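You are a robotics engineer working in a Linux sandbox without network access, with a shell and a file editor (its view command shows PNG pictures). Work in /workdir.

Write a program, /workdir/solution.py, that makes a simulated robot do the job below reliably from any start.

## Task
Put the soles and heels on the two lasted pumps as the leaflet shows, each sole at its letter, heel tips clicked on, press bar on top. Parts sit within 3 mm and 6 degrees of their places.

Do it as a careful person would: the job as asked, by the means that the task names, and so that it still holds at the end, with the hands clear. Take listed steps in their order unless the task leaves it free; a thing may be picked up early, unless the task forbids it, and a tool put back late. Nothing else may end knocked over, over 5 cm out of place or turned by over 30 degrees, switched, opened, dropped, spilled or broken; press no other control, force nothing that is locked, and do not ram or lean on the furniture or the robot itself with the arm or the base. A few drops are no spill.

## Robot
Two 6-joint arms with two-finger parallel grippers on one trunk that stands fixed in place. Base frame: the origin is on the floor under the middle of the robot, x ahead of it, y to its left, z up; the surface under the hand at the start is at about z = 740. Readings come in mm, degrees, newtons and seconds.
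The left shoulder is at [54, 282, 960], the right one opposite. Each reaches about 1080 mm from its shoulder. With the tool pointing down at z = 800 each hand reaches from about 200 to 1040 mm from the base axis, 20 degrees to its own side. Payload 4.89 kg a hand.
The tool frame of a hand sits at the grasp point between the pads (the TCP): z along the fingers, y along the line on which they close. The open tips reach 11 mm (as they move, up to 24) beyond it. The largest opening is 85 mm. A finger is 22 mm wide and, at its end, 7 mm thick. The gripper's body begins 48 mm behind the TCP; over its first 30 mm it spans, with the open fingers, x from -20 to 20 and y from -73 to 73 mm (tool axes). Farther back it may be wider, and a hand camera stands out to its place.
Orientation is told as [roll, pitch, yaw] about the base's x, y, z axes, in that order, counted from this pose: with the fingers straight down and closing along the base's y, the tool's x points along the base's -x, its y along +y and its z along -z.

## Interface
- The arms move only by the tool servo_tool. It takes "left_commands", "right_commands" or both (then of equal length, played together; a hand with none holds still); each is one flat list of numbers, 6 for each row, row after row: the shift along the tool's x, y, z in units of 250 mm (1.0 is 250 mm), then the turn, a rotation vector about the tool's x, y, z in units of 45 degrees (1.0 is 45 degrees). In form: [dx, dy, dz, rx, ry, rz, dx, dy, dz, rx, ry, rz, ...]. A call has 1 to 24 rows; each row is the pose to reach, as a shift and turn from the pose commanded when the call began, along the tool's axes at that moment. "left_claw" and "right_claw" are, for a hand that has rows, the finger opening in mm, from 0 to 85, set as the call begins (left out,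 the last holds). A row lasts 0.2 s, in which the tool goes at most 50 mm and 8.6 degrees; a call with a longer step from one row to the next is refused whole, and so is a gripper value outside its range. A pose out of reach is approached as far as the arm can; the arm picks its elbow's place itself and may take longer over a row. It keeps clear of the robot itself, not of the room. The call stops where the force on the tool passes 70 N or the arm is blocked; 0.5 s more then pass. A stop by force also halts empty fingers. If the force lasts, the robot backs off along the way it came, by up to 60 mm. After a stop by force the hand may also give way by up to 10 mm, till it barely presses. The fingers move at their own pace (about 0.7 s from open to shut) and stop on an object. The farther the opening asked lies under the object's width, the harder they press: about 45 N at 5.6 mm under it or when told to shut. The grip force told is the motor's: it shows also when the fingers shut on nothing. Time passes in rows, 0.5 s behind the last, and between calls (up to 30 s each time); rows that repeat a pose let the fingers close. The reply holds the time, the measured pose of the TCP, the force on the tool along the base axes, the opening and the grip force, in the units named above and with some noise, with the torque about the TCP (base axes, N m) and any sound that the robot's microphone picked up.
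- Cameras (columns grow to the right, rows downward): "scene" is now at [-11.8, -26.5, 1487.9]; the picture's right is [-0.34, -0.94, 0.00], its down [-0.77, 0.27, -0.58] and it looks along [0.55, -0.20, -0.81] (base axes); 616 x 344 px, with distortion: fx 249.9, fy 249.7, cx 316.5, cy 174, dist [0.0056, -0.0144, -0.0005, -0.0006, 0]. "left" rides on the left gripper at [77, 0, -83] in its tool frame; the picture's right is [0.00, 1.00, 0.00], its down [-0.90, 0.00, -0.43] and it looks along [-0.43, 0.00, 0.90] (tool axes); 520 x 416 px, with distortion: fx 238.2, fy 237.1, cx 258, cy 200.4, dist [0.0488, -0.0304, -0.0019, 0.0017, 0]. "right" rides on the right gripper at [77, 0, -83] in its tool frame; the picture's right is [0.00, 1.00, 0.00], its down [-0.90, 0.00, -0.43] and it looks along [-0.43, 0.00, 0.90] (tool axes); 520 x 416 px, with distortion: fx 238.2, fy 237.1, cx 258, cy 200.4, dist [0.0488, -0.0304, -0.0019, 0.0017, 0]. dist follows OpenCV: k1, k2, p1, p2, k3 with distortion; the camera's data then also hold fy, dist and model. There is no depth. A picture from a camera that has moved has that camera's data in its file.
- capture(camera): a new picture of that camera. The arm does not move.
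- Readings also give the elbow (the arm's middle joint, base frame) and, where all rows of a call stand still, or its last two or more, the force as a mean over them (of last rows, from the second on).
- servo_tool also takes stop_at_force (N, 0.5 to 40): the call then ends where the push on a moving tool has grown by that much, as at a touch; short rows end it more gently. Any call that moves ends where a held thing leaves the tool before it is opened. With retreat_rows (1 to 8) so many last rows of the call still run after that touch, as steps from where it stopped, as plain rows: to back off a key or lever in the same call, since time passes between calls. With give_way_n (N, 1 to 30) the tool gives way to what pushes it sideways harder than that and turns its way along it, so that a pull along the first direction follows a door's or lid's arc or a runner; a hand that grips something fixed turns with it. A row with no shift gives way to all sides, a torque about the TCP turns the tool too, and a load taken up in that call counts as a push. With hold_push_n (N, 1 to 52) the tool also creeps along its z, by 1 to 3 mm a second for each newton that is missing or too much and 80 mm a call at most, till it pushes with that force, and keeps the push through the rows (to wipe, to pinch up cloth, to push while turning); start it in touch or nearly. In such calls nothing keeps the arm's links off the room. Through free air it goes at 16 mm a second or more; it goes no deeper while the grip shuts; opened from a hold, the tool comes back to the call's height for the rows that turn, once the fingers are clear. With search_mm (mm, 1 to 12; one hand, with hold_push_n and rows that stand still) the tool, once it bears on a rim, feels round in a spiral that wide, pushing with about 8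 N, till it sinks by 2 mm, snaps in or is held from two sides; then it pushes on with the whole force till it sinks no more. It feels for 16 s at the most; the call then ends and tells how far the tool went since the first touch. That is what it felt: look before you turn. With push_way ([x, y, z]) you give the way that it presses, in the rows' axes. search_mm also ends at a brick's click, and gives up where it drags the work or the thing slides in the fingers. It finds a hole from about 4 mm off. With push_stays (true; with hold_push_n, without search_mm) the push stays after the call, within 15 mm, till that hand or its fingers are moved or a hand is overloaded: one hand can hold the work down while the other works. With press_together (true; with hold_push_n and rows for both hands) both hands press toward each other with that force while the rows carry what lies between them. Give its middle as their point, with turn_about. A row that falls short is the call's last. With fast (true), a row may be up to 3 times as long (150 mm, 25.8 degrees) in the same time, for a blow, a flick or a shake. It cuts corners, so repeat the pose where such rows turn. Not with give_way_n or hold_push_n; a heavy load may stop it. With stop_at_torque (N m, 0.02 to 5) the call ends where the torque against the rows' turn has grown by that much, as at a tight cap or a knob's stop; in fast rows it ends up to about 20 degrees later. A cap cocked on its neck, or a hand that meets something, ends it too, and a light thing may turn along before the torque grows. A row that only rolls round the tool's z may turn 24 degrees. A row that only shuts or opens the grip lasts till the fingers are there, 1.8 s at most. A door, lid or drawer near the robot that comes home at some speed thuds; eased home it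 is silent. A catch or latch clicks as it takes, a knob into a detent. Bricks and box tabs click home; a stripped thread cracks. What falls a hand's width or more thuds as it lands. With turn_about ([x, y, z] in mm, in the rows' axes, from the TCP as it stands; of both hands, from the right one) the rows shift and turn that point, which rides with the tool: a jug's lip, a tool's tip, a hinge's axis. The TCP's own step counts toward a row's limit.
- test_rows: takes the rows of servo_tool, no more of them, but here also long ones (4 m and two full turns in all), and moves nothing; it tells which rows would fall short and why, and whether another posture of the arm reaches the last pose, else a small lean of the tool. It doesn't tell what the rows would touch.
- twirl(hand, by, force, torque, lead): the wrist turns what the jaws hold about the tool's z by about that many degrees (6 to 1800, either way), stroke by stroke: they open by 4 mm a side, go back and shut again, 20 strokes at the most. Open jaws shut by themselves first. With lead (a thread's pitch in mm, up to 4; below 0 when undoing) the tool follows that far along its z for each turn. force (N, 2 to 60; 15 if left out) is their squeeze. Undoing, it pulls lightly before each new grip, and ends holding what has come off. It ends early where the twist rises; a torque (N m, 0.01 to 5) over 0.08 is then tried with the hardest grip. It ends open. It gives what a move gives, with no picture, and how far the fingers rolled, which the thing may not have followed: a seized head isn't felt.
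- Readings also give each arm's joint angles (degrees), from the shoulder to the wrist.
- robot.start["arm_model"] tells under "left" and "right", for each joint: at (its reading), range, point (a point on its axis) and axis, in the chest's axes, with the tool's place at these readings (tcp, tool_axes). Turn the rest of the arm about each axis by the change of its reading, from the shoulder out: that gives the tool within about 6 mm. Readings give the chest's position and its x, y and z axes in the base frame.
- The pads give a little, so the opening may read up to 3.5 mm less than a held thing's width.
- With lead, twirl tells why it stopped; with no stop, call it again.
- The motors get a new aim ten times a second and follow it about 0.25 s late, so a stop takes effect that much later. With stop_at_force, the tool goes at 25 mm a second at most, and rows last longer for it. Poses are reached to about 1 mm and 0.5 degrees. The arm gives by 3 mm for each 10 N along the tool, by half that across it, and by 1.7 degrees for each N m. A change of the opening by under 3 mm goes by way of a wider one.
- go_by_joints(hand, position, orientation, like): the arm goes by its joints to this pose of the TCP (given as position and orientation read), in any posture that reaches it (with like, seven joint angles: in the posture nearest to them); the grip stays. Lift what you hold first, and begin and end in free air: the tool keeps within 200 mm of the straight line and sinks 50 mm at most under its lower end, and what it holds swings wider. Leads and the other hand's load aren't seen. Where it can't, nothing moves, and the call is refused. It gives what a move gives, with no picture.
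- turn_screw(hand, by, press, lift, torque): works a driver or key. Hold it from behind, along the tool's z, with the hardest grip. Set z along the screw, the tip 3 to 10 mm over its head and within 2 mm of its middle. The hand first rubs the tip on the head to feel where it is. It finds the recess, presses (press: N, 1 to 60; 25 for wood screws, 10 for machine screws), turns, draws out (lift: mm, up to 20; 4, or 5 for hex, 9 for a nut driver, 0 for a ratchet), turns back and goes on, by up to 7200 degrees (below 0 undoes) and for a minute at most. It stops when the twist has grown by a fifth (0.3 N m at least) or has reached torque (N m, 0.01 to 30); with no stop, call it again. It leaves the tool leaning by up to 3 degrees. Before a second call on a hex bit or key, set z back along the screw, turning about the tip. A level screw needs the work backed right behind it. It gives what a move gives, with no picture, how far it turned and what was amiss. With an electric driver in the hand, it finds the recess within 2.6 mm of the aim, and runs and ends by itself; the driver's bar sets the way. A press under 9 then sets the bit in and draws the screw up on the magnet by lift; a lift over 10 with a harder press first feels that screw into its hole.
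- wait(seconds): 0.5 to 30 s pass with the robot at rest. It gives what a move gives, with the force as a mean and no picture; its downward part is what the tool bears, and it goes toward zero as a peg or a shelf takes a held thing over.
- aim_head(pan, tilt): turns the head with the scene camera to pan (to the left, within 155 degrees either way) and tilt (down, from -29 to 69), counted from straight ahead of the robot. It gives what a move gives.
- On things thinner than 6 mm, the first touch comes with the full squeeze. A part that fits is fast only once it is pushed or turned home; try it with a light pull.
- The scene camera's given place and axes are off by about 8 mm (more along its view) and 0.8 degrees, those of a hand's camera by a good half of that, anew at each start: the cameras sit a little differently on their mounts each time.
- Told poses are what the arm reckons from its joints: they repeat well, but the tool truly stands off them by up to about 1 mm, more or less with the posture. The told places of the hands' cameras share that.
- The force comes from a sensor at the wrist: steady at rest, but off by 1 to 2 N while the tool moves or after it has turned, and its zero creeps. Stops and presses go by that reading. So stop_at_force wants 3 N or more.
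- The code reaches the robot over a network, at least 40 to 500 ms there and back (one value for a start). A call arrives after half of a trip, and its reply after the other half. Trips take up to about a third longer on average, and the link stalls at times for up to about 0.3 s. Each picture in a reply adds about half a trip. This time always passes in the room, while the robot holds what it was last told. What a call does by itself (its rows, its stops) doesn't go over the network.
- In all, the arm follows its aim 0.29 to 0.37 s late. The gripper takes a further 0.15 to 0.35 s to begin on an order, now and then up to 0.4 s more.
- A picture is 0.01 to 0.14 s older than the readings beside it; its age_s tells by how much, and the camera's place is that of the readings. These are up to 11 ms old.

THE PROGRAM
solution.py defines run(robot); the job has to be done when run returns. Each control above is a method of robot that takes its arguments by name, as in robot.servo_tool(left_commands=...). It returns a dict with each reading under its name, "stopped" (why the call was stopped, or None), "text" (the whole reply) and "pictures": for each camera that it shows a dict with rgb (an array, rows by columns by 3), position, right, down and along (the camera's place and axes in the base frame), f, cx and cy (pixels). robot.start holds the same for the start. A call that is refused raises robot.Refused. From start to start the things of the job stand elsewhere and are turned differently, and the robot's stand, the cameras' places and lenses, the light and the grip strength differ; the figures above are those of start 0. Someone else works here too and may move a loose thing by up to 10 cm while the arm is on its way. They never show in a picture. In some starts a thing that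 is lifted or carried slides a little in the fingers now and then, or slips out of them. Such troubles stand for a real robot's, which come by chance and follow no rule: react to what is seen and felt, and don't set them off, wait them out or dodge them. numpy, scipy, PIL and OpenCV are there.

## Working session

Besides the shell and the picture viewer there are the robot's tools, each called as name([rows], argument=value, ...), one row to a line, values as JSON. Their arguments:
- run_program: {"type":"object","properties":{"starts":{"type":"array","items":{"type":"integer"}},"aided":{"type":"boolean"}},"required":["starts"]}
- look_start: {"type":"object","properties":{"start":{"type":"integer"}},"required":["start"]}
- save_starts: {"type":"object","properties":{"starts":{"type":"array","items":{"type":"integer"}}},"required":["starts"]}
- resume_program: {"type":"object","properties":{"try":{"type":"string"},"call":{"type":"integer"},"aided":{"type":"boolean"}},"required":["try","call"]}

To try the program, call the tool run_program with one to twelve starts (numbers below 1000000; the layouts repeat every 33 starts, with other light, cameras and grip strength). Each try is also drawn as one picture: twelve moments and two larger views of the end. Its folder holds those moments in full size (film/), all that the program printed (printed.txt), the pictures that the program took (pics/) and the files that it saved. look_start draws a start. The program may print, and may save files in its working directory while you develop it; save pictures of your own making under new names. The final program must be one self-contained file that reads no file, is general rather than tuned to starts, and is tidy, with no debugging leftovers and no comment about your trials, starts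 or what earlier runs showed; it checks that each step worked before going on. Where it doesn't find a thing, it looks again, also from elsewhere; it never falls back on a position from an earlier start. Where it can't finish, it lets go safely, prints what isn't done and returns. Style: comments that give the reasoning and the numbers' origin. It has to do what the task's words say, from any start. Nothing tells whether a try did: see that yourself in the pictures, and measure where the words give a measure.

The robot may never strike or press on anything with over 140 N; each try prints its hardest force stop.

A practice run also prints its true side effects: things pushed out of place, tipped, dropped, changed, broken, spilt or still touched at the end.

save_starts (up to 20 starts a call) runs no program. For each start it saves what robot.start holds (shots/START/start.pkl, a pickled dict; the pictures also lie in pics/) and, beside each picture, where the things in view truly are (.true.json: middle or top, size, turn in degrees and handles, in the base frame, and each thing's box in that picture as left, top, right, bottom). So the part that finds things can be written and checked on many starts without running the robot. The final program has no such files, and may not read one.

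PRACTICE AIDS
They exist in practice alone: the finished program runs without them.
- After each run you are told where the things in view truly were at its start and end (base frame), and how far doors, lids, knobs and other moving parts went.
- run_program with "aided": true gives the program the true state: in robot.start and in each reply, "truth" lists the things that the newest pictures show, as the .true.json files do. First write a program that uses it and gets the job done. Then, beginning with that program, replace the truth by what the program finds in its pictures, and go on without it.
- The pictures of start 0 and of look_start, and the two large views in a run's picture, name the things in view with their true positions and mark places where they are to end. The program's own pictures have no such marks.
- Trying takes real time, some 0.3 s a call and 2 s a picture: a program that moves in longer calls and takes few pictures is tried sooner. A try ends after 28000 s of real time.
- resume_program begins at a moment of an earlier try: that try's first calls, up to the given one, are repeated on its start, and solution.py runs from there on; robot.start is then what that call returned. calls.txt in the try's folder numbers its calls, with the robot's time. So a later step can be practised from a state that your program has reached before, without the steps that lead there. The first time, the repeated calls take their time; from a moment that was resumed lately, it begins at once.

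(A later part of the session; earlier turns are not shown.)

View /workdir/dev/s0.png

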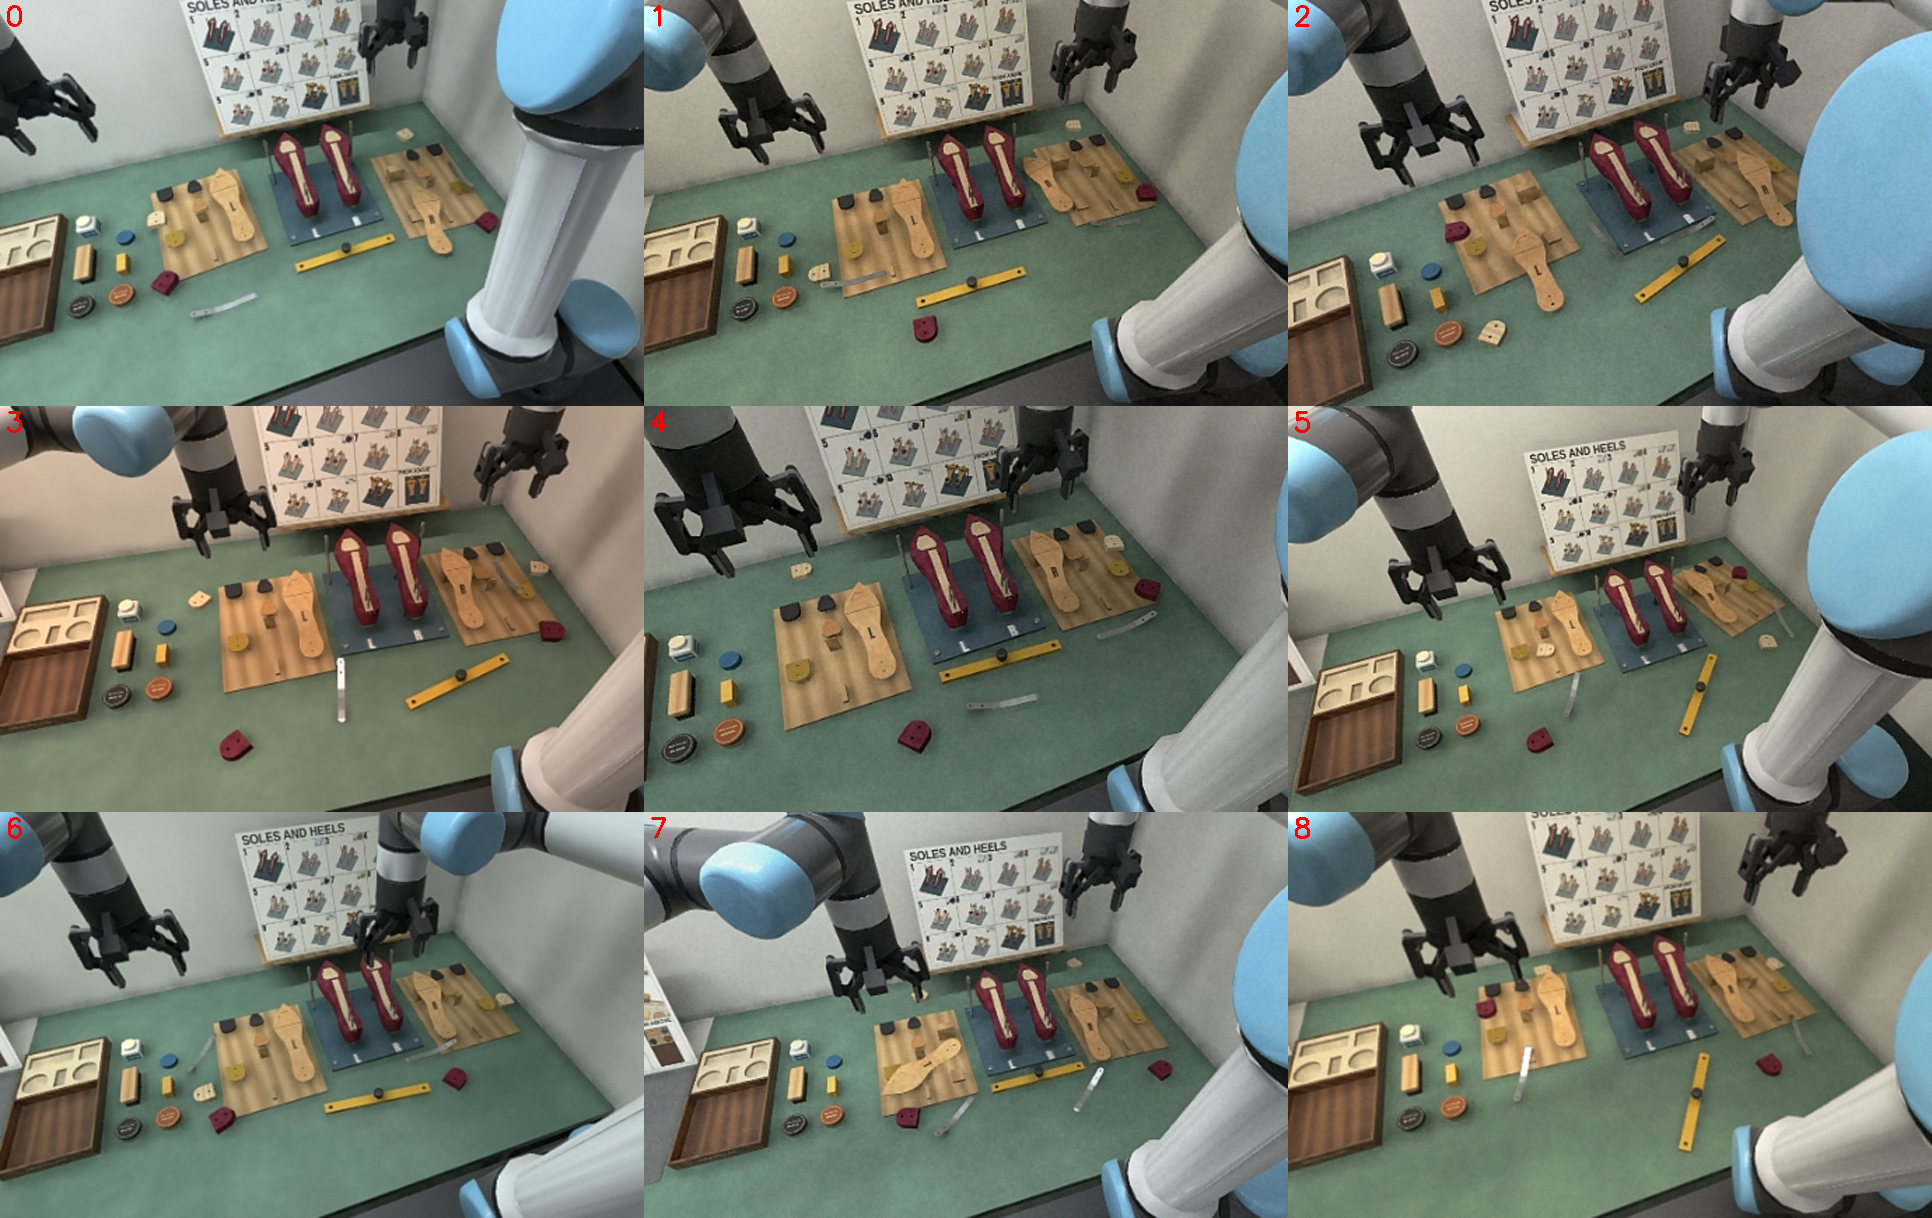

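View /workdir/dev/r0.png

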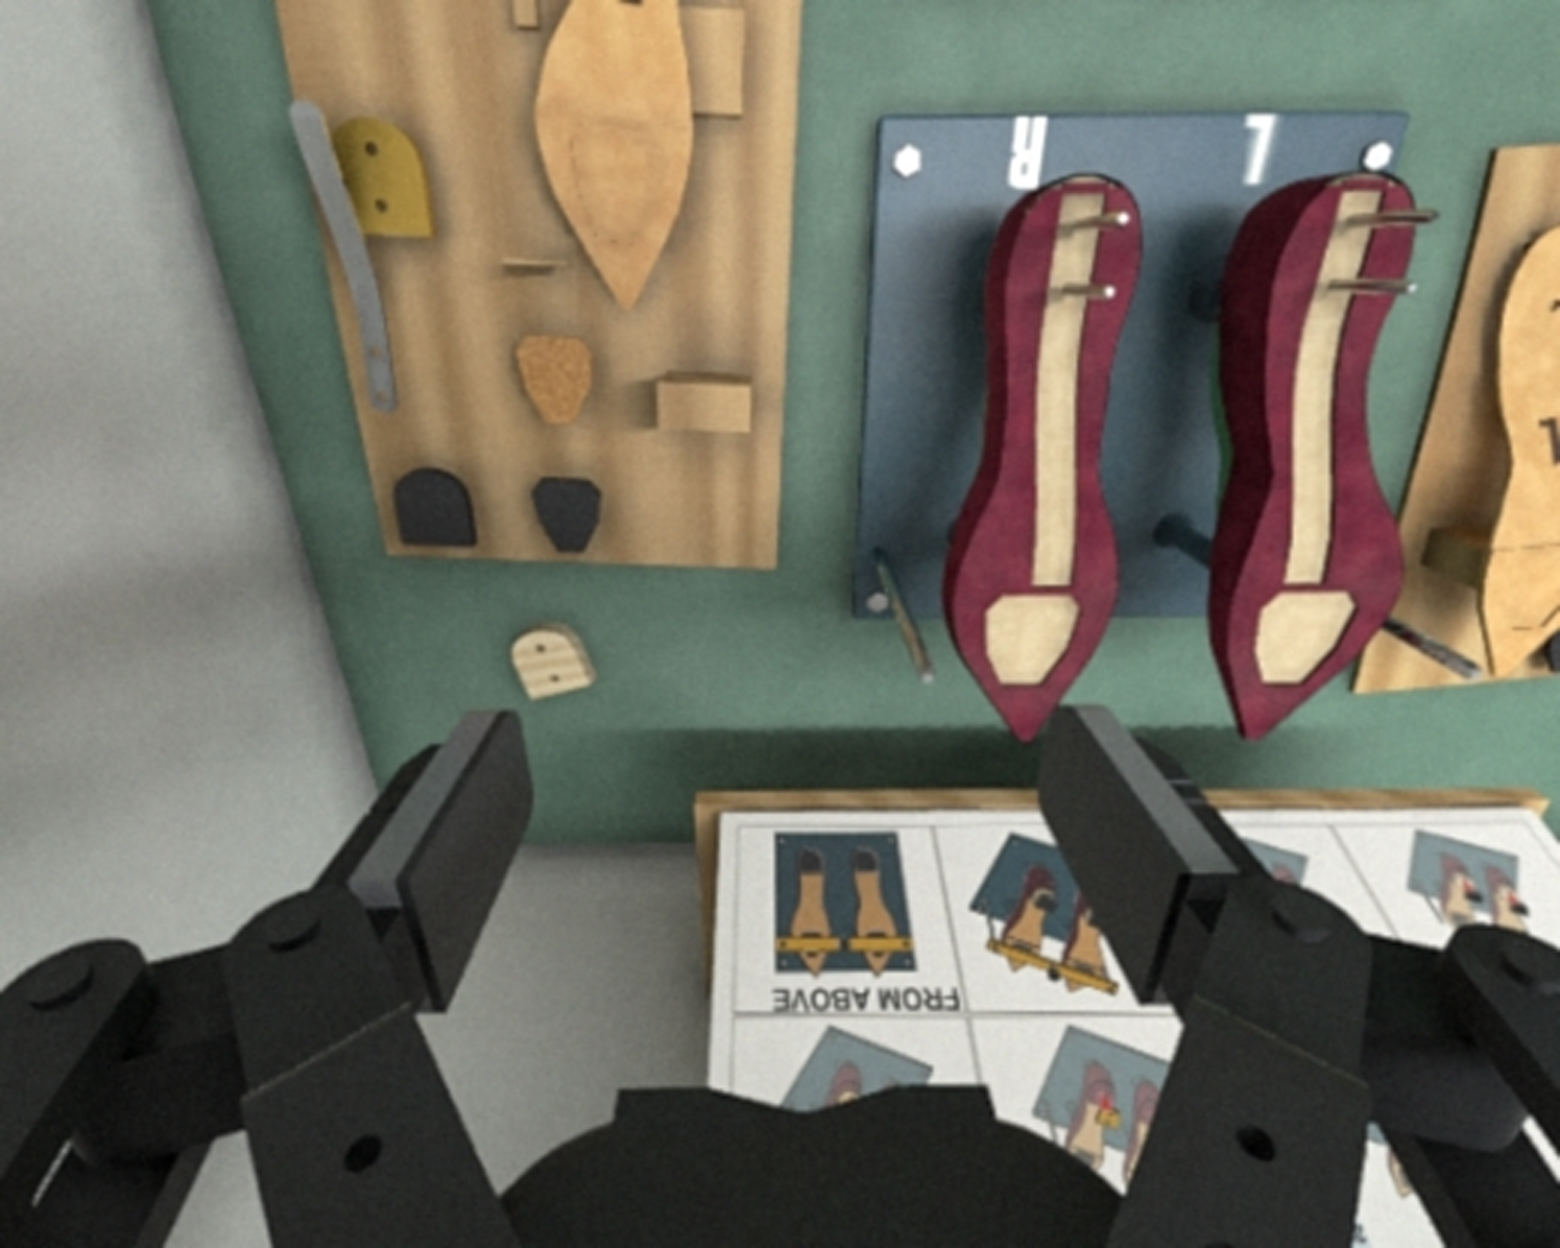

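```bash
cd /workdir; cat > dev/cam.py <<'E'
import numpy as np, cv2, json, pickle
def K(p): return np.array([[p['f'],0,p['cx']],[0,p.get('fy',p['f']),p['cy']],[0,0,1.]])
def Rc(p): return np.array([p['right'],p['down'],p['along']],float)
def rays(p,uv):
    uv=np.asarray(uv,float).reshape(-1,1,2)
    n=cv2.undistortPoints(uv,K(p),np.array(p['dist'],float)).reshape(-1,2)
    d=np.c_[n,np.ones(len(n))]@Rc(p)
    return d/np.linalg.norm(d,axis=1)[:,None]
def onz(p,uv,z):
    d=rays(p,uv);o=np.array(p['position'],float)
    return o+d*((z-o[2])/d[:,2])[:,None]
def tri(obs):
    A=np.zeros((3,3));b=np.zeros(3)
    for p,uv in obs:
        d=rays(p,uv)[0];M=np.eye(3)-np.outer(d,d);A+=M;b+=M@np.array(p['position'],float)
    X=np.linalg.solve(A,b)
    return X,[float(np.linalg.norm(np.cross(rays(p,uv)[0],X-np.array(p['position'])))) for p,uv in obs]
def proj(p,X):
    c=(np.asarray(X,float).reshape(-1,3)-np.array(p['position']))@Rc(p).T
    return cv2.projectPoints(c,np.zeros(3),np.zeros(3),K(p),np.array(p['dist'],float))[0].reshape(-1,2)
E
python3 - <<'E'
import sys; sys.path.insert(0,'dev')
from cam import *
d=pickle.load(open('shots/0/start.pkl','rb'))['pictures']
print(tri([(d['right'],(720/3,812/3)),(d['scene'],(60+369/1.4,104/1.4))]))
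print(tri([(d['left'],(139,288)),(d['scene'],(60+224/1.4,134/1.4))]))
print(onz(d['right'],[(880/3,118/3),(1408/3,115/3),(855/3,615/3)],750))
print(tri([(d['right'],(1030/3,738/3)),(d['scene'],(60+329/1.4,123/1.4))]))
print(onz(d['right'],[(600/3,845/3),(300/3,500/3)],740))
E
```

```text
(array([ 844.13137926, -371.6812936 ,  890.45934283]), [9.767253887392036, 9.76725388739185])
(array([830.16849822,  52.6301178 , 894.95744205]), [12.054114364077208, 12.054114364077549])
[[ 526.52960194 -301.66864926  750.        ]
 [ 525.49550635  -49.85027881  750.        ]
 [ 794.57873588 -298.98224476  750.        ]]
(array([ 789.9869378 , -229.94881455,  897.17001517]), [6.228722813205361, 6.228722813205471])
[[1003.87043304 -488.22539021  740.        ]
 [ 722.23608003 -642.74387477  740.        ]]
```

```bash
cd /workdir; cat > dev/lib0.py <<'E'
import numpy as np, cv2, pickle, time
from scipy.spatial.transform import Rotation as Rot
R0=np.diag([-1.,1,-1])
def rpy(o): return Rot.from_euler('xyz',o,degrees=True).as_matrix()@R0
class Arm:
    def __init__(s,robot,side):
        s.r=robot;s.side=side;s.last=robot.start
        s.p=np.array(robot.start[side+'_position'],float);s.R=rpy(robot.start[side+'_orientation'])
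    def meas(s): return np.array(s.last[s.side+'_position'],float),rpy(s.last[s.side+'_orientation'])
    def go(s,p,R=None,claw=None,step=45,turn=8,hold=0,**kw):
        p=np.array(p,float);R=s.R if R is None else R
        rv=Rot.from_matrix(s.R.T@R).as_rotvec()
        n=int(max(1,np.ceil(np.linalg.norm(p-s.p)/step),np.ceil(np.degrees(np.linalg.norm(rv))/turn)))
        P=[(s.p+(p-s.p)*k/n,s.R@Rot.from_rotvec(rv*k/n).as_matrix()) for k in range(1,n+1)]+[(p,R)]*hold
        while P:
            ch,P=P[:20],P[20:]
            rows=[]
            for q,Q in ch: rows+=list(s.R.T@(q-s.p)/250)+list(Rot.from_matrix(s.R.T@Q).as_rotvec(degrees=True)/45)
            a={s.side+'_commands':[float(x) for x in rows]}
            if claw is not None:a[s.side+'_claw']=claw
            s.last=s.r.servo_tool(**a,**kw)
            s.p,s.R=ch[-1]
            if s.last['stopped']:
                print('STOP',s.last['stopped']);s.p,s.R=s.meas();break
        return s.last
E
cat dev/lib0.py > solution.py; cat >> solution.py <<'E'
def run(robot):
    L=Arm(robot,'left');A=Arm(robot,'right')
    print(robot.start.get('truth'))
    t=time.time()
    r=A.go([720,-300,1080],rpy([0,-45,0]))
    print(r['text'],r['pictures'].keys(),time.time()-t)
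    shots=[]
    for z in (1000,1100,1200):
        ys=(-300,-160,-20) if z!=1100 else (-20,-160,-300)
        for y in ys:
            r=A.go([800+(z-1000)*0.1,y,z],rpy([0,-55,0]),hold=1)
            print(A.p,r['right_position'],r['right_orientation'],r['t'])
            t=time.time()
            c=robot.capture(camera='right');print(time.time()-t)
            shots.append(c['pictures']['right'])
    print(c['text'],c.get('truth'))
    pickle.dump(shots,open('shots.pkl','wb'))
E
```

```text
(no output)
```

run_program(starts=[0], aided=true)

```text
start 0: the program ran to its end; ended at 20 s after 19 calls; force stops 0; side effects: none; picture: runs/004_start0/film.png
truly, at the start (base frame, mm): steel shank middle [412.0, 136.0, 752.0], turned -176.0 degrees; cork filler middle [736.0, 159.0, 755.0], turned -84.0 degrees; left outsole middle [693.0, 77.0, 774.0], turned -84.0 degrees; grip pad middle [814.0, 167.0, 756.0], turned -84.0 degrees; heel block middle [518.0, 256.0, 754.0], turned 43.0 degrees; heel trim middle [636.0, 227.0, 756.0], turned -84.0 degrees; heel lift middle [725.0, 270.0, 752.0], turned 88.0 degrees; steel shank middle [593.0, -566.0, 764.0], turned 85.0 degrees; cork filler middle [646.0, -471.0, 755.0], turned -92.0 degrees; right outsole middle [484.0, -419.0, 754.0], turned -98.0 degrees; grip pad middle [723.0, -474.0, 756.0], turned -92.0 degrees; heel block middle [418.0, -555.0, 752.0], turned 23.0 degrees; heel trim middle [550.0, -545.0, 756.0], turned -93.0 degrees; heel lift middle [827.0, -502.0, 746.0], turned -75.0 degrees; press bar middle [455.0, -168.0, 758.0], turned -89.0 degrees; heel tip middle [804.0, 244.0, 758.0], turned -84.0 degrees
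truly, at the end (base frame, mm): steel shank middle [412.0, 136.0, 752.0], turned -176.0 degrees; cork filler middle [736.0, 159.0, 755.0], turned -84.0 degrees; left outsole middle [693.0, 77.0, 774.0], turned -84.0 degrees; grip pad middle [814.0, 167.0, 756.0], turned -84.0 degrees; heel block middle [518.0, 256.0, 754.0], turned 43.0 degrees; heel trim middle [636.0, 227.0, 756.0], turned -84.0 degrees; heel lift middle [725.0, 270.0, 752.0], turned 88.0 degrees; right outsole middle [484.0, -419.0, 754.0], turned -98.0 degrees; press bar middle [455.0, -168.0, 758.0], turned -89.0 degrees; heel tip middle [804.0, 244.0, 758.0], turned -84.0 degrees; leaflet middle [922.0, -170.0, 1013.0], turned -90.0 degrees; suede block middle [603.0, 350.0, 753.0], turned -90.0 degrees; brown polish tin middle [513.0, 350.0, 751.0], turned -90.0 degrees; cream jar lid middle [693.0, 350.0, 747.0], turned 90.0 degrees; horsehair brush middle [633.0, 435.0, 756.0], turned 0.0 degrees; parts board middle [687.0, 150.0, 765.0], turned -84.0 degrees
0. 1200.] [819.3, -300.4, 1200.3] [-0.2, -55.0, 0.0] 15.3
0.5080327987670898
[ 820. -160. 1200.] [819.5, -160.3, 1199.7] [-0.2, -55.1, 0.0] 17.4
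0.6312322616577148
[ 820.  -20. 1200.] [819.7, -20.0, 1199.8] [-0.2, -55.0, 0.0] 19.4
0.5204010009765625
taken [{'name': 'steel shank', 'centre': [412.0, 136.0, 752.0], 'size': [14.0, 142.0, 36.0], 'yaw': -176.0, 'tilt': 21, 'foot_top_z': [711.0, 794.0]}, {'name': 'cork filler', 'centre': [736.0, 159.0, 755.0], 'size': [41.0, 46.0, 3.0], 'yaw': -84.0, 'tilt': 0, 'foot_top_z': [754.0, 757.0]}, {'name': 'left outsole', 'centre': [693.0, 77.0, 774.0], 'size': [73.0, 248.0, 41.0], 'yaw': -84.0, 'tilt': 0, 'foot_top_z': [754.0, 795.0]}, {'name': 'grip pad', 'centre': [814.0, 167.0, 756.0], 'size': [41.0, 46.0, 5.0], 'yaw': -84.0, 'tilt': 0, 'foot_top_z': [754.0, 759.0]}, {'name': 'heel block', 'centre': [518.0, 256.0, 754.0], 'size': [51.0, 55.0, 16.0], 'yaw': 43.0, 'tilt': 10, 'foot_top_z': [740.0, 768.0]}, {'name': 'heel trim', 'centre': [636.0, 227.0, 756.0], 'size': [46.0, 50.0, 4.0], 'yaw': -84.0, 'tilt': 0, 'foot_top_z': [754.0, 758.0]}, {'name': 'heel lift', 'centre': [725.0, 270.0, 752.0], 'size': [45.0, 49.0, 12.0], 'yaw': 88.0, 'tilt': 0, 'foot_top_z': [746.0, 758.0]}, {'name': 'steel shank', 'centre': [593.0, -566.0, 764.0], 'size': [14.0, 142.0, 36.0], 'yaw': 85.0, 'tilt': 0, 'foot_top_z': [746.0, 782.0]}, {'name': 'cork filler', 'centre': [646.0, -471.0, 755.0], 'size': [41.0, 46.0, 3.0], 'yaw': -92.0, 'tilt': 0, 'foot_top_z': [754.0, 757.0]}, {'name': 'right outsole', 'centre': [484.0, -419.0, 754.0], 'size': [73.0, 248.0, 41.0], 'yaw': -98.0, 'tilt': 11, 'foot_top_z': [710.0, 797.0]}, {'name': 'grip pad', 'centre': [723.0, -474.0, 756.0], 'size': [41.0, 46.0, 5.0], 'yaw': -92.0, 'tilt': 0, 'foot_top_z': [754.0, 759.0]}, {'name': 'heel block', 'centre': [418.0, -555.0, 752.0], 'size': [51.0, 55.0, 16.0], 'yaw': 23.0, 'tilt': 8, 'foot_top_z': [740.0, 765.0]}, {'name':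 'heel trim', 'centre': [550.0, -545.0, 756.0], 'size': [46.0, 50.0, 4.0], 'yaw': -93.0, 'tilt': 0, 'foot_top_z': [754.0, 758.0]}, {'name': 'heel lift', 'centre': [827.0, -502.0, 746.0], 'size': [45.0, 49.0, 12.0], 'yaw': -75.0, 'tilt': 0, 'foot_top_z': [740.0, 752.0]}, {'name': 'press bar', 'centre': [455.0, -168.0, 758.0], 'size': [260.0, 24.0, 36.0], 'yaw': -89.0, 'tilt': 0, 'foot_top_z': [740.0, 776.0]}, {'name': 'heel tip', 'centre': [804.0, 244.0, 758.0], 'size': [42.0, 47.0, 8.0], 'yaw': -84.0, 'tilt': 0, 'foot_top_z': [754.0, 762.0]}]
```

```bash
cd /workdir; ls runs/004_start0 runs/004_start0/*/; cut -c1-400 runs/004_start0/printed.txt; cat runs/004_start0/calls.txt | cut -c1-200; python3 - <<'E'
import pickle,cv2,numpy as np
S=pickle.load(open('runs/004_start0/shots.pkl','rb'))
ims=[s['rgb'][::-1,::-1,::-1] for s in S]
cv2.imwrite('dev/a.png',np.vstack([np.hstack(ims[i:i+3]) for i in (0,3,6)]))
E
```

```text
runs/004_start0:
calls.txt
film
film.png
pics
printed.txt
shots.pkl
solution.py

runs/004_start0/film/:
00_0s.png
01_0s.png
02_6s.png
03_6s.png
04_6s.png
05_12s.png
06_12s.png
07_17s.png
08_17s.png
09_17s.png
10_20s.png
11_20s.png

runs/004_start0/pics/:
000_left.json
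000_left.png
000_right.json
000_right.png
000_scene.json
000_scene.png
003_right.json
003_right.png
006_right.json
006_right.png
008_right.json
008_right.png
010_right.json
010_right.png
013_right.json
013_right.png
015_right.json
015_right.png
017_right.json
017_right.png
020_right.json
020_right.png
022_right.json
022_right.png
[{'name': 'steel shank', 'centre': [412.0, 136.0, 752.0], 'size': [14.0, 142.0, 36.0], 'yaw': -176.0, 'tilt': 21, 'foot_top_z': [711.0, 794.0]}, {'name': 'cork filler', 'centre': [736.0, 159.0, 755.0], 'size': [41.0, 46.0, 3.0], 'yaw': -84.0, 'tilt': 0, 'foot_top_z': [754.0, 757.0]}, {'name': 'left outsole', 'centre': [693.0, 77.0, 774.0], 'size': [73.0, 248.0, 41.0], 'yaw': -84.0, 'tilt': 0, 'foo
t: 2.0
left_position: [580.8, 264.9, 1113.6]
left_orientation: [0.0, 0.0, 0.0]
left_wrist_force: [-0.5, 0.3, -0.5]
left_ft_torque: [-0.05, -0.08, 0.0]
left_grip_width: 85.1
left_grasp_force: 0.1
left_joint angles: [2.3, 4.8, 0.0, 89.3, 94.1, 90.0, 2.3]
left_elbow: [94.9, 412.1, 1384.0]
right_position: [719.9, -300.3, 1080.0]
right_orientation: [-0.1, -44.9, -0.1]
right_wrist_force: [-0.8, -3.0, -0.8]
right_ft_torque: [0.27, -0.18, 0.25]
right_grip_width: 85.1
right_grasp_force: 0.0
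right_joint angles: [-1.6, 10.3, 0.0, 109.9, 165.1, 89.0, -1.1]
right_elbow: [136.0, -414.9, 1378.3]
right joints allow a turn about the tool's z of: [170.0, -170.0]
chest position: [0.1, -0.0, 960.0]
chest axes: [[1.0, 0.0, 0.0], [0.0, 1.0, 0.0], [0.0, 0.0, 1.0]]
head pan, tilt: [-19.7, 54.4] dict_keys([]) 0.761023998260498
[ 800. -300. 1000.] [799.9, -300.7, 999.8] [-0.1, -55.1, 0.0] 3.6
0.5746548175811768
[ 800. -160. 1000.] [799.7, -160.0, 999.7] [-0.2, -55.1, 0.0] 5.7
0.6934421062469482
[ 800.  -20. 1000.] [799.5, -20.1, 1000.1] [-0.2, -55.1, 0.0] 7.7
0.5613484382629395
[ 810.  -20. 1100.] [809.6, -20.7, 1099.9] [-0.2, -55.1, 0.0] 9.5
0.5118002891540527
[ 810. -160. 1100.] [810.0, -160.5, 1100.5] [-0.1, -55.1, 0.0] 11.5
0.6735234260559082
[ 810. -300. 1100.] [809.8, -300.8, 1100.2] [-0.1, -55.1, 0.0] 13.5
0.5376460552215576
[ 820. -300. 1200.] [819.3, -300.4, 1200.3] [-0.2, -55.0, 0.0] 15.3
0.5080327987670898
[ 820. -160. 1200.] [819.5, -160.3, 1199.7] [-0.2, -55.1, 0.0] 17.4
0.6312322616577148
[ 820.  -20. 1200.] [819.7, -20.0, 1199.8] [-0.2, -55.0, 0.0] 19.4
0.5204010009765625
taken [{'name': 'steel shank', 'centre': [412.0, 136.0, 752.0], 'size': [14.0, 142.0, 36.0], 'yaw': -176.0, 'tilt': 21, 'foot_top_z': [711.0, 794.0]}, {'name': 'cork filler', 'centre': [736.0, 159.0, 755.0], 'size': [41.0, 46.0, 3.0], 'yaw': -84.0, 'tilt': 0, 'foot_top_z': [754.0, 757.0]}, {'name': 'left outsole', 'centre': [693.0, 77.0, 774.0], 'size': [73.0, 248.0, 41.0], 'yaw': -84.0, 'tilt': 0
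1 2.0 s servo_tool
2 3.6 s servo_tool
3 3.8 s capture
4 5.7 s servo_tool
5 5.8 s capture
6 7.7 s servo_tool
7 7.8 s capture
8 9.5 s servo_tool
9 9.7 s capture
10 11.5 s servo_tool
11 11.7 s capture
12 13.5 s servo_tool
13 13.7 s capture
14 15.3 s servo_tool
15 15.5 s capture
16 17.4 s servo_tool
17 17.6 s capture
18 19.4 s servo_tool
19 19.6 s capture
```

View /workdir/dev/a.png

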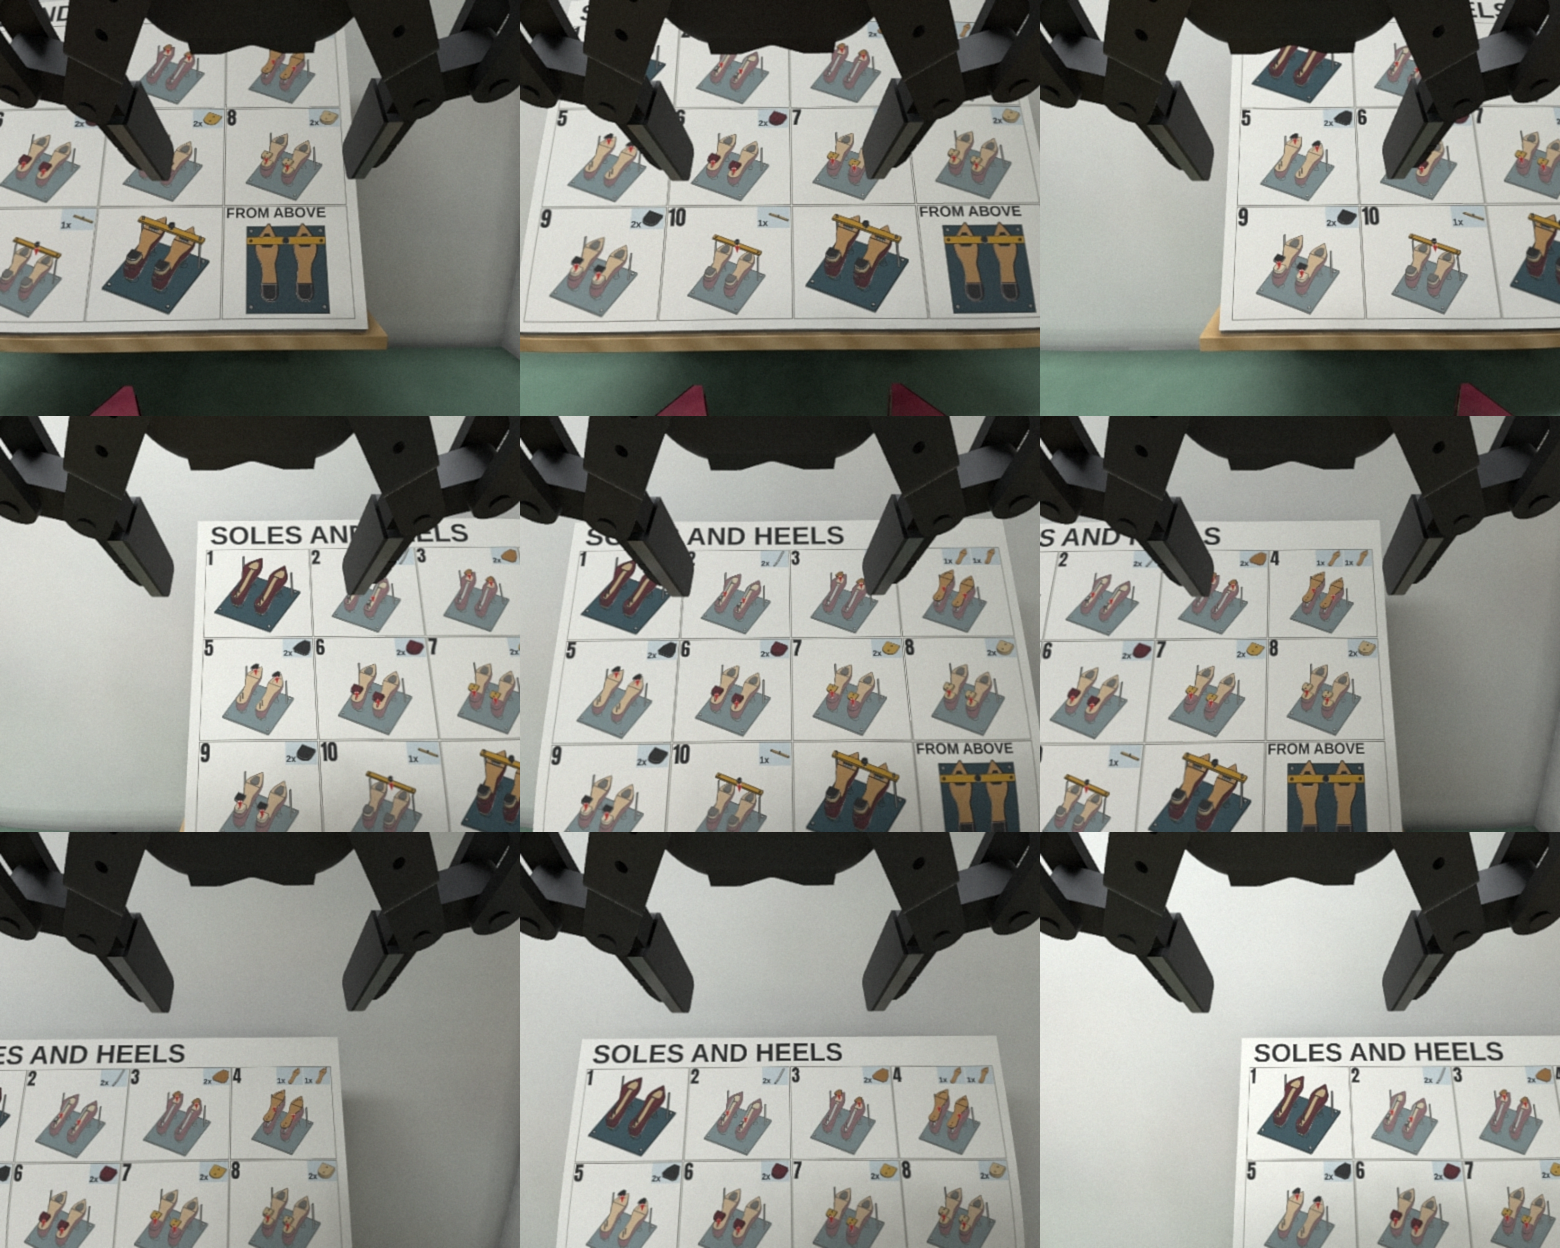

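View /workdir/runs/004_start0/film.png

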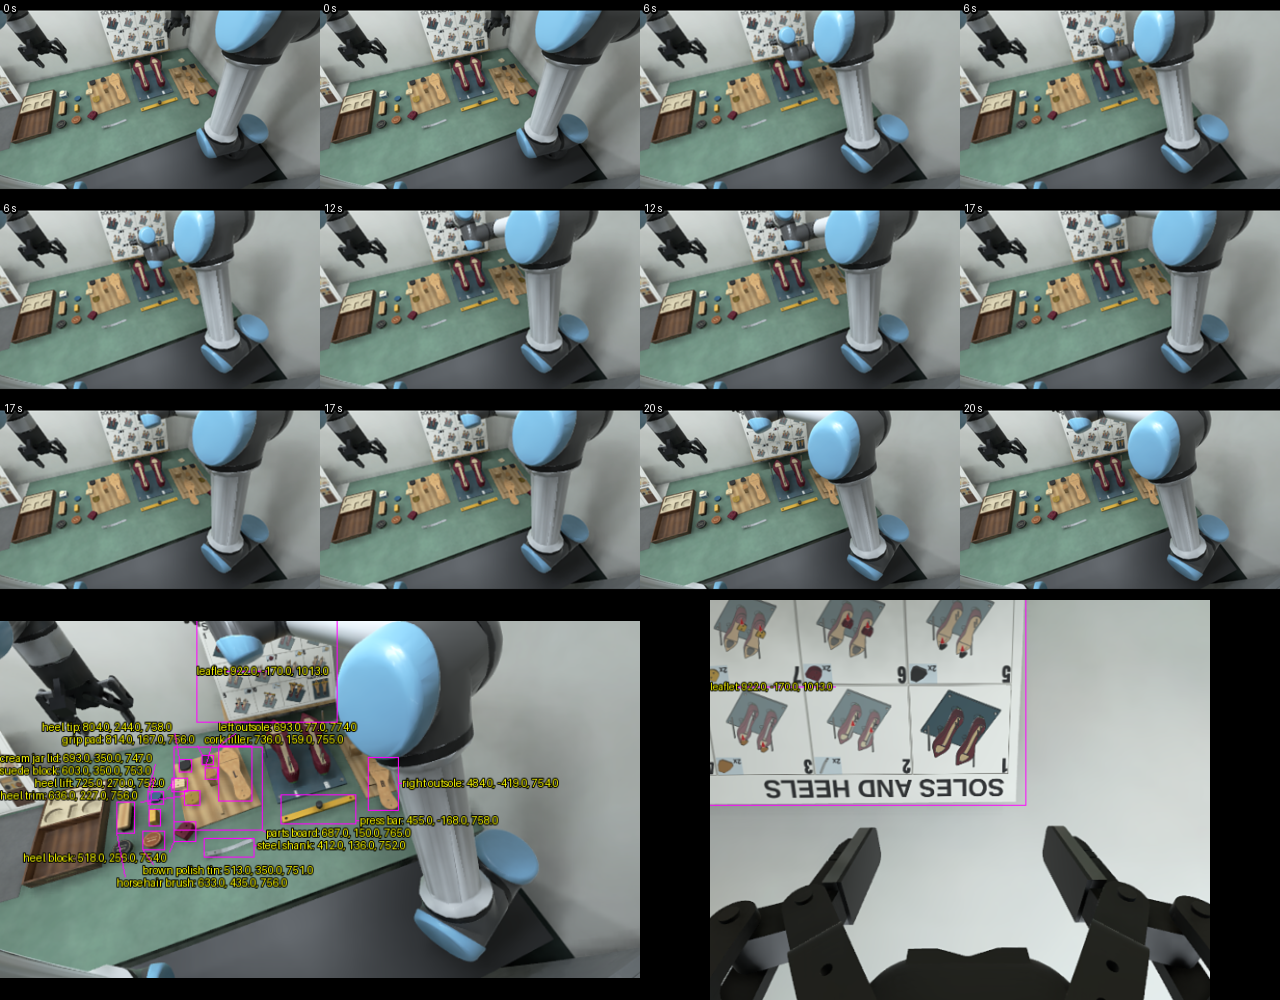

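```bash
cd /workdir; python3 - <<'E'
import pickle,cv2,numpy as np
S=pickle.load(open('runs/004_start0/shots.pkl','rb'))
ims=[s['rgb'][::-1,::-1,::-1] for s in S]
a=cv2.resize(ims[4][125:330,30:520],None,fx=3.5,fy=3.5,interpolation=cv2.INTER_CUBIC)
b=cv2.resize(ims[1][200:330,0:490],None,fx=3.5,fy=3.5,interpolation=cv2.INTER_CUBIC)
cv2.imwrite('dev/a.png',np.vstack([a,b]))
E
grep -E "outsole|==" dev/truth.txt | awk '/==/{printf "\n%s ",$2; next}{printf "| %s %s %s %s %s %s ",$1,$3,$4,$5,$9,$10}'; echo; grep -E "shank|==|press" dev/truth.txt | awk '/==/{printf "\n%s ",$2; next}{printf "| %s %s %s %s %s %s ",$1,$3,$4,$5,$9,$10}'; echo;  grep -E "block|==|lift" dev/truth.txt | awk '/==/{printf "\n%s ",$2; next}{printf "| %s%s%s %s %s ",$3,$4,$5,$9,$10}'
```

```text
0 | left [693, 77, 774] -84.0 0 | right [484, -419, 754] -98.0 11 
1 | left [638, -13, 774] -90.0 0 | right [661, -405, 752] -83.0 16 
2 | left [589, -100, 750] -94.0 9 | right [523, -691, 771] -98.0 5 
3 | left [648, -19, 774] -88.0 0 | right [650, -422, 774] -89.0 0 
4 | left [643, 13, 774] -91.0 0 | right [660, -431, 774] -92.0 0 
5 | left [737, -105, 774] -89.0 0 | right [689, -543, 774] -77.0 0 
6 | left [632, -65, 774] -90.0 0 | right [642, -482, 774] -90.0 0 
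7 | left [591, 17, 755] 26.0 16 | right [598, -470, 774] -91.0 0 
8 | left [724, -66, 774] -93.0 0 | right [648, -540, 774] -86.0 0 
9 | left [587, 43, 763] -10.0 15 | right [583, -428, 773] -81.0 2 
10 | left [718, 16, 774] -88.0 0 | right [645, -427, 774] -89.0 0 
11 | left [642, -8, 774] -90.0 0 | right [619, -453, 774] -93.0 0 
12 | left [693, -20, 774] -92.0 0 | right [628, -366, 756] -87.0 13 
13 | left [683, 17, 774] -100.0 0 | right [645, -358, 755] -97.0 16 
14 | left [493, 32, 751] 69.0 22 | right [694, -368, 774] -90.0 0 
15 | left [630, -14, 774] -88.0 0 | right [642, -432, 774] -90.0 0 
16 | left [741, -168, 755] -71.0 14 | right [720, -541, 774] -98.0 0 
17 | left [728, 35, 774] -89.0 0 | right [606, -460, 774] -93.0 0 
18 | left [559, -137, 758] 95.0 15 | right [406, -354, 748] 1.0 11 
19 | left [701, -5, 774] -100.0 0 | right [633, -419, 774] -91.0 0 
20 | left [602, -166, 767] -86.0 37 | right [593, -610, 750] -93.0 9 
21 | left [642, -8, 774] -90.0 0 | right [395, -176, 748] -11.0 11 
22 | left [652, -19, 774] -91.0 0 | right [692, -472, 774] -93.0 0 
23 | left [610, 86, 773] -52.0 2 | right [420, -358, 753] 89.0 13 
24 | left [411, -63, 748] 67.0 11 | right [646, -417, 774] -90.0 0 
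25 | left [521, -151, 758] -4.0 11 | right [672, -471, 774] -88.0 0 
26 | left [404, -171, 748] 178.0 11 | right [645, -425, 774] -90.0 0 
27 | left [648, -22, 774] -90.0 0 | right [642, -432, 774] -90.0 0 
28 | left [440, 95, 758] 115.0 19 | right [653, -384, 774] -82.0 0 
29 | left [678, 35, 774] -94.0 0 | right [575, -385, 755] -97.0 13 
30 | left [642, 42, 774] -90.0 0 | right [616, -389, 755] -8.0 10 
31 | left [642, -108, 774] -90.0 0 | right [507, -296, 753] 4.0 19 
32 | left [565, -117, 757] -31.0 12 | right [664, -423, 774] -90.0 0 

0 | press [455, -168, 758] -89.0 0 | steel [412, 136, 752] -176.0 21 | steel [593, -566, 764] 85.0 0 
1 | press [404, -104, 758] 90.0 0 | steel [462, -511, 752] 169.0 21 | steel [511, 149, 758] 178.0 21 
2 | press [426, -385, 758] 101.0 0 | steel [509, -453, 752] -3.0 21 | steel [587, -268, 752] -85.0 21 
3 | press [402, -326, 758] -75.0 0 | steel [434, -73, 752] 80.0 21 | steel [669, -556, 761] 92.0 7 
4 | press [477, -225, 758] -93.0 0 | steel [384, -190, 752] 170.0 21 | steel [457, -512, 752] 1.0 21 
5 | press [393, -353, 758] -45.0 0 | steel [510, -49, 753] -117.0 18 | steel [527, -712, 752] 78.0 21 
6 | press [410, -222, 758] 84.0 0 | steel [497, -406, 754] 1.0 23 | steel [692, 169, 753] -124.0 18 
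7 | press [481, -270, 758] -90.0 0 | steel [404, -379, 752] 38.0 21 | steel [430, -35, 752] -141.0 21 
8 | press [365, -307, 758] -35.0 0 | steel [446, -644, 753] -107.0 17 | steel [559, 47, 756] -111.0 8 
9 | press [481, -220, 758] -90.0 0 | steel [458, 166, 753] -160.0 17 | steel [530, -658, 752] -101.0 21 
10 | press [462, -215, 758] -84.0 0 | steel [612, -658, 752] 76.0 21 | steel [706, 115, 758] -74.0 21 
11 | press [480, -227, 758] -95.0 0 | steel [389, -416, 752] 10.0 21 | steel [698, 133, 758] -3.0 21 
12 | press [408, -291, 758] 86.0 0 | steel [630, 116, 758] 44.0 21 | steel [741, -666, 747] -127.0 90 
13 | press [439, -235, 758] -89.0 0 | steel [586, -525, 758] -28.0 21 | steel [723, 117, 758] -90.0 21 
14 | press [398, -210, 758] -144.0 0 | steel [436, 178, 750] -96.0 102 | steel [542, -511, 758] 77.0 21 
15 | press [351, -202, 758] -121.0 0 | steel [411, 156, 752] -138.0 21 | steel [563, -564, 758] 178.0 21 
16 | press [413, -328, 758] 74.0 0 | steel [514, -624, 753] -118.0 14 | steel [699, 26, 758] -105.0 21 
17 | press [385, -170, 758] 65.0 0 | steel [424, 43, 752] -176.0 21 | steel [627, -591, 758] 147.0 21 
18 | press [482, -335, 758] -93.0 0 | steel [580, 22, 758] -100.0 21 | steel [651, -701, 762] 53.0 16 
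19 | press [376, -184, 758] -38.0 0 | steel [530, -598, 758] 10.0 21 | steel [677, 147, 770] -9.0 21 
20 | press [368, -418, 758] 138.0 0 | steel [484, 25, 752] -95.0 21 | steel [663, -702, 772] -90.0 0 
21 | press [481, -220, 758] -90.0 0 | steel [490, -679, 752] 96.0 21 | steel [551, -279, 762] 158.0 21 
22 | press [350, -271, 758] -65.0 0 | steel [579, 60, 772] -91.0 0 | steel [600, -630, 758] -149.0 21 
23 | press [354, -145, 758] 45.0 0 | steel [458, 222, 752] -171.0 21 | steel [749, -311, 752] -87.0 21 
24 | press [369, -286, 758] -7.0 0 | steel [403, -381, 752] -55.0 21 | steel [541, 126, 758] -153.0 21 
25 | press [389, -191, 758] 100.0 0 | steel [467, -543, 753] -109.0 12 | steel [509, 38, 758] 88.0 21 
26 | press [483, -204, 758] -88.0 0 | steel [415, -489, 752] 179.0 21 | steel [516, 68, 760] -131.0 11 
27 | press [383, -228, 758] -129.0 0 | steel [464, -424, 752] -13.0 21 | steel [587, 94, 758] -83.0 21 
28 | press [477, -160, 758] -90.0 0 | steel [397, -305, 752] -46.0 21 | steel [402, -92, 752] -170.0 21 
29 | press [481, -170, 758] -90.0 0 | steel [391, -264, 752] 133.0 21 | steel [407, -58, 752] 146.0 21 
30 | press [485, -157, 758] -87.0 0 | steel [442, 92, 752] 33.0 21 | steel [447, -593, 752] 58.0 21 
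31 | press [383, -301, 758] -75.0 0 | steel [447, 34, 753] -62.0 15 | steel [674, -623, 759] -6.0 16 
32 | press [377, -278, 758] -77.0 0 | steel [720, -582, 758] -9.0 21 | steel [763, -74, 747] -90.0 90 

0 | [418,-555,752] 23.0 8 | [518,256,754] 43.0 10 | [725,270,752] 88.0 0 | [827,-502,746] -75.0 0 
1 | [337,21,748] -96.0 0 | [525,-645,754] 74.0 0 | [560,227,746] -180.0 0 | [875,-593,746] 164.0 0 
2 | [443,-800,752] 75.0 7 | [778,21,754] -14.0 0 | [479,25,746] 45.0 0 | [852,-693,746] 154.0 0 
3 | [353,154,748] -148.0 0 | [481,-588,752] -15.0 10 | [691,-663,746] -22.0 0 | [766,227,746] -134.0 0 
4 | [383,-17,748] 42.0 0 | [532,-613,754] 134.0 0 | [706,-624,752] 79.0 0 | [914,129,746] 1.0 0 
5 | [414,57,748] -170.0 0 | [768,-711,754] 62.0 0 | [467,-615,746] 73.0 0 | [674,-19,752] -21.0 0 
6 | [402,-429,748] 33.0 0 | [473,134,753] 14.0 12 | [560,171,746] -174.0 0 | [608,-702,746] 87.0 0 
7 | [407,-598,748] 16.0 0 | [458,79,752] 162.0 6 | [898,-18,746] -57.0 0 | [908,-565,746] -162.0 0 
8 | [386,-520,748] -82.0 0 | [794,106,754] -86.0 0 | [714,-736,751] 104.0 11 | [907,-66,749] 5.0 8 
9 | [408,-199,748] 130.0 0 | [409,-564,748] -170.0 0 | [521,-559,752] -43.0 0 | [816,247,746] 97.0 0 
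10 | [328,-362,748] -82.0 0 | [543,100,752] -2.0 10 | [327,-473,746] -61.0 0 | [353,89,746] 43.0 0 
11 | [325,88,748] -85.0 0 | [443,-592,753] 25.0 8 | [881,-472,746] 65.0 0 | [945,74,746] 60.0 0 
12 | [388,-52,748] 30.0 0 | [587,-511,754] 9.0 0 | [331,114,746] -7.0 0 | [939,-556,746] -121.0 0 
13 | [350,-40,748] -23.0 0 | [405,-606,748] -10.0 0 | [452,101,746] 152.0 0 | [494,-556,752] 72.0 0 
14 | [471,233,754] -72.0 0 | [671,-617,748] 0.0 0 | [462,-362,746] -119.0 0 | [895,148,746] -95.0 0 
15 | [379,-464,748] 98.0 0 | [556,230,748] 92.0 0 | [655,176,752] -52.0 0 | [911,-622,746] 43.0 0 
16 | [354,-725,748] 163.0 0 | [460,74,748] -126.0 0 | [434,-64,746] -14.0 0 | [760,-731,752] 176.0 0 
17 | [307,86,748] -16.0 0 | [430,-626,753] 15.0 9 | [480,192,746] 78.0 0 | [773,-448,751] 84.0 13 
18 | [396,-556,748] -28.0 0 | [458,98,748] 156.0 0 | [350,-63,746] -169.0 0 | [888,-696,746] 166.0 0 
19 | [389,-338,748] -150.0 0 | [771,136,754] -80.0 0 | [413,55,746] 15.0 0 | [672,-670,746] 100.0 0 
20 | [390,-235,748] -55.0 0 | [602,-835,752] 86.0 9 | [486,-30,752] -174.0 0 | [801,-854,746] -176.0 0 
21 | [368,3,748] -11.0 0 | [455,-470,748] -89.0 0 | [622,228,746] -145.0 0 | [633,-479,752] 122.0 0 
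22 | [372,39,748] -22.0 0 | [423,-482,748] 22.0 0 | [418,-590,746] 42.0 0 | [593,234,746] 148.0 0 
23 | [375,40,748] -108.0 0 | [518,-576,753] 134.0 8 | [601,284,746] 27.0 0 | [624,-608,746] 52.0 0 
24 | [412,-493,748] 69.0 0 | [424,153,748] 156.0 0 | [627,-656,746] -101.0 0 | [888,80,746] 90.0 0 
25 | [345,-649,748] -86.0 0 | [933,77,748] 138.0 0 | [570,180,746] -179.0 0 | [732,-702,746] 85.0 0 
26 | [521,209,753] -125.0 11 | [678,-577,754] 24.0 0 | [678,-663,746] -2.0 0 | [786,-7,752] -32.0 0 
27 | [323,20,748] 29.0 0 | [751,-667,748] -177.0 0 | [578,-506,752] -86.0 0 | [609,242,746] 27.0 0 
28 | [413,-566,748] -53.0 0 | [607,283,748] -125.0 0 | [348,-469,746] -63.0 0 | [426,279,746] 113.0 0 
29 | [598,292,748] -167.0 0 | [727,-621,748] 83.0 0 | [422,77,746] -8.0 0 | [601,-606,746] -90.0 0 
30 | [415,-284,748] -2.0 0 | [467,211,752] -121.0 9 | [869,191,746] 45.0 0 | [880,-498,746] 61.0 0 
31 | [490,-681,748] 62.0 0 | [765,168,748] 75.0 0 | [681,84,752] 98.0 0 | [744,-522,752] -62.0 0 
32 | [402,46,748] 133.0 0 | [497,-413,753] -179.0 12 | [876,-637,746] 166.0 0 | [908,212,746] 66.0 0 
```

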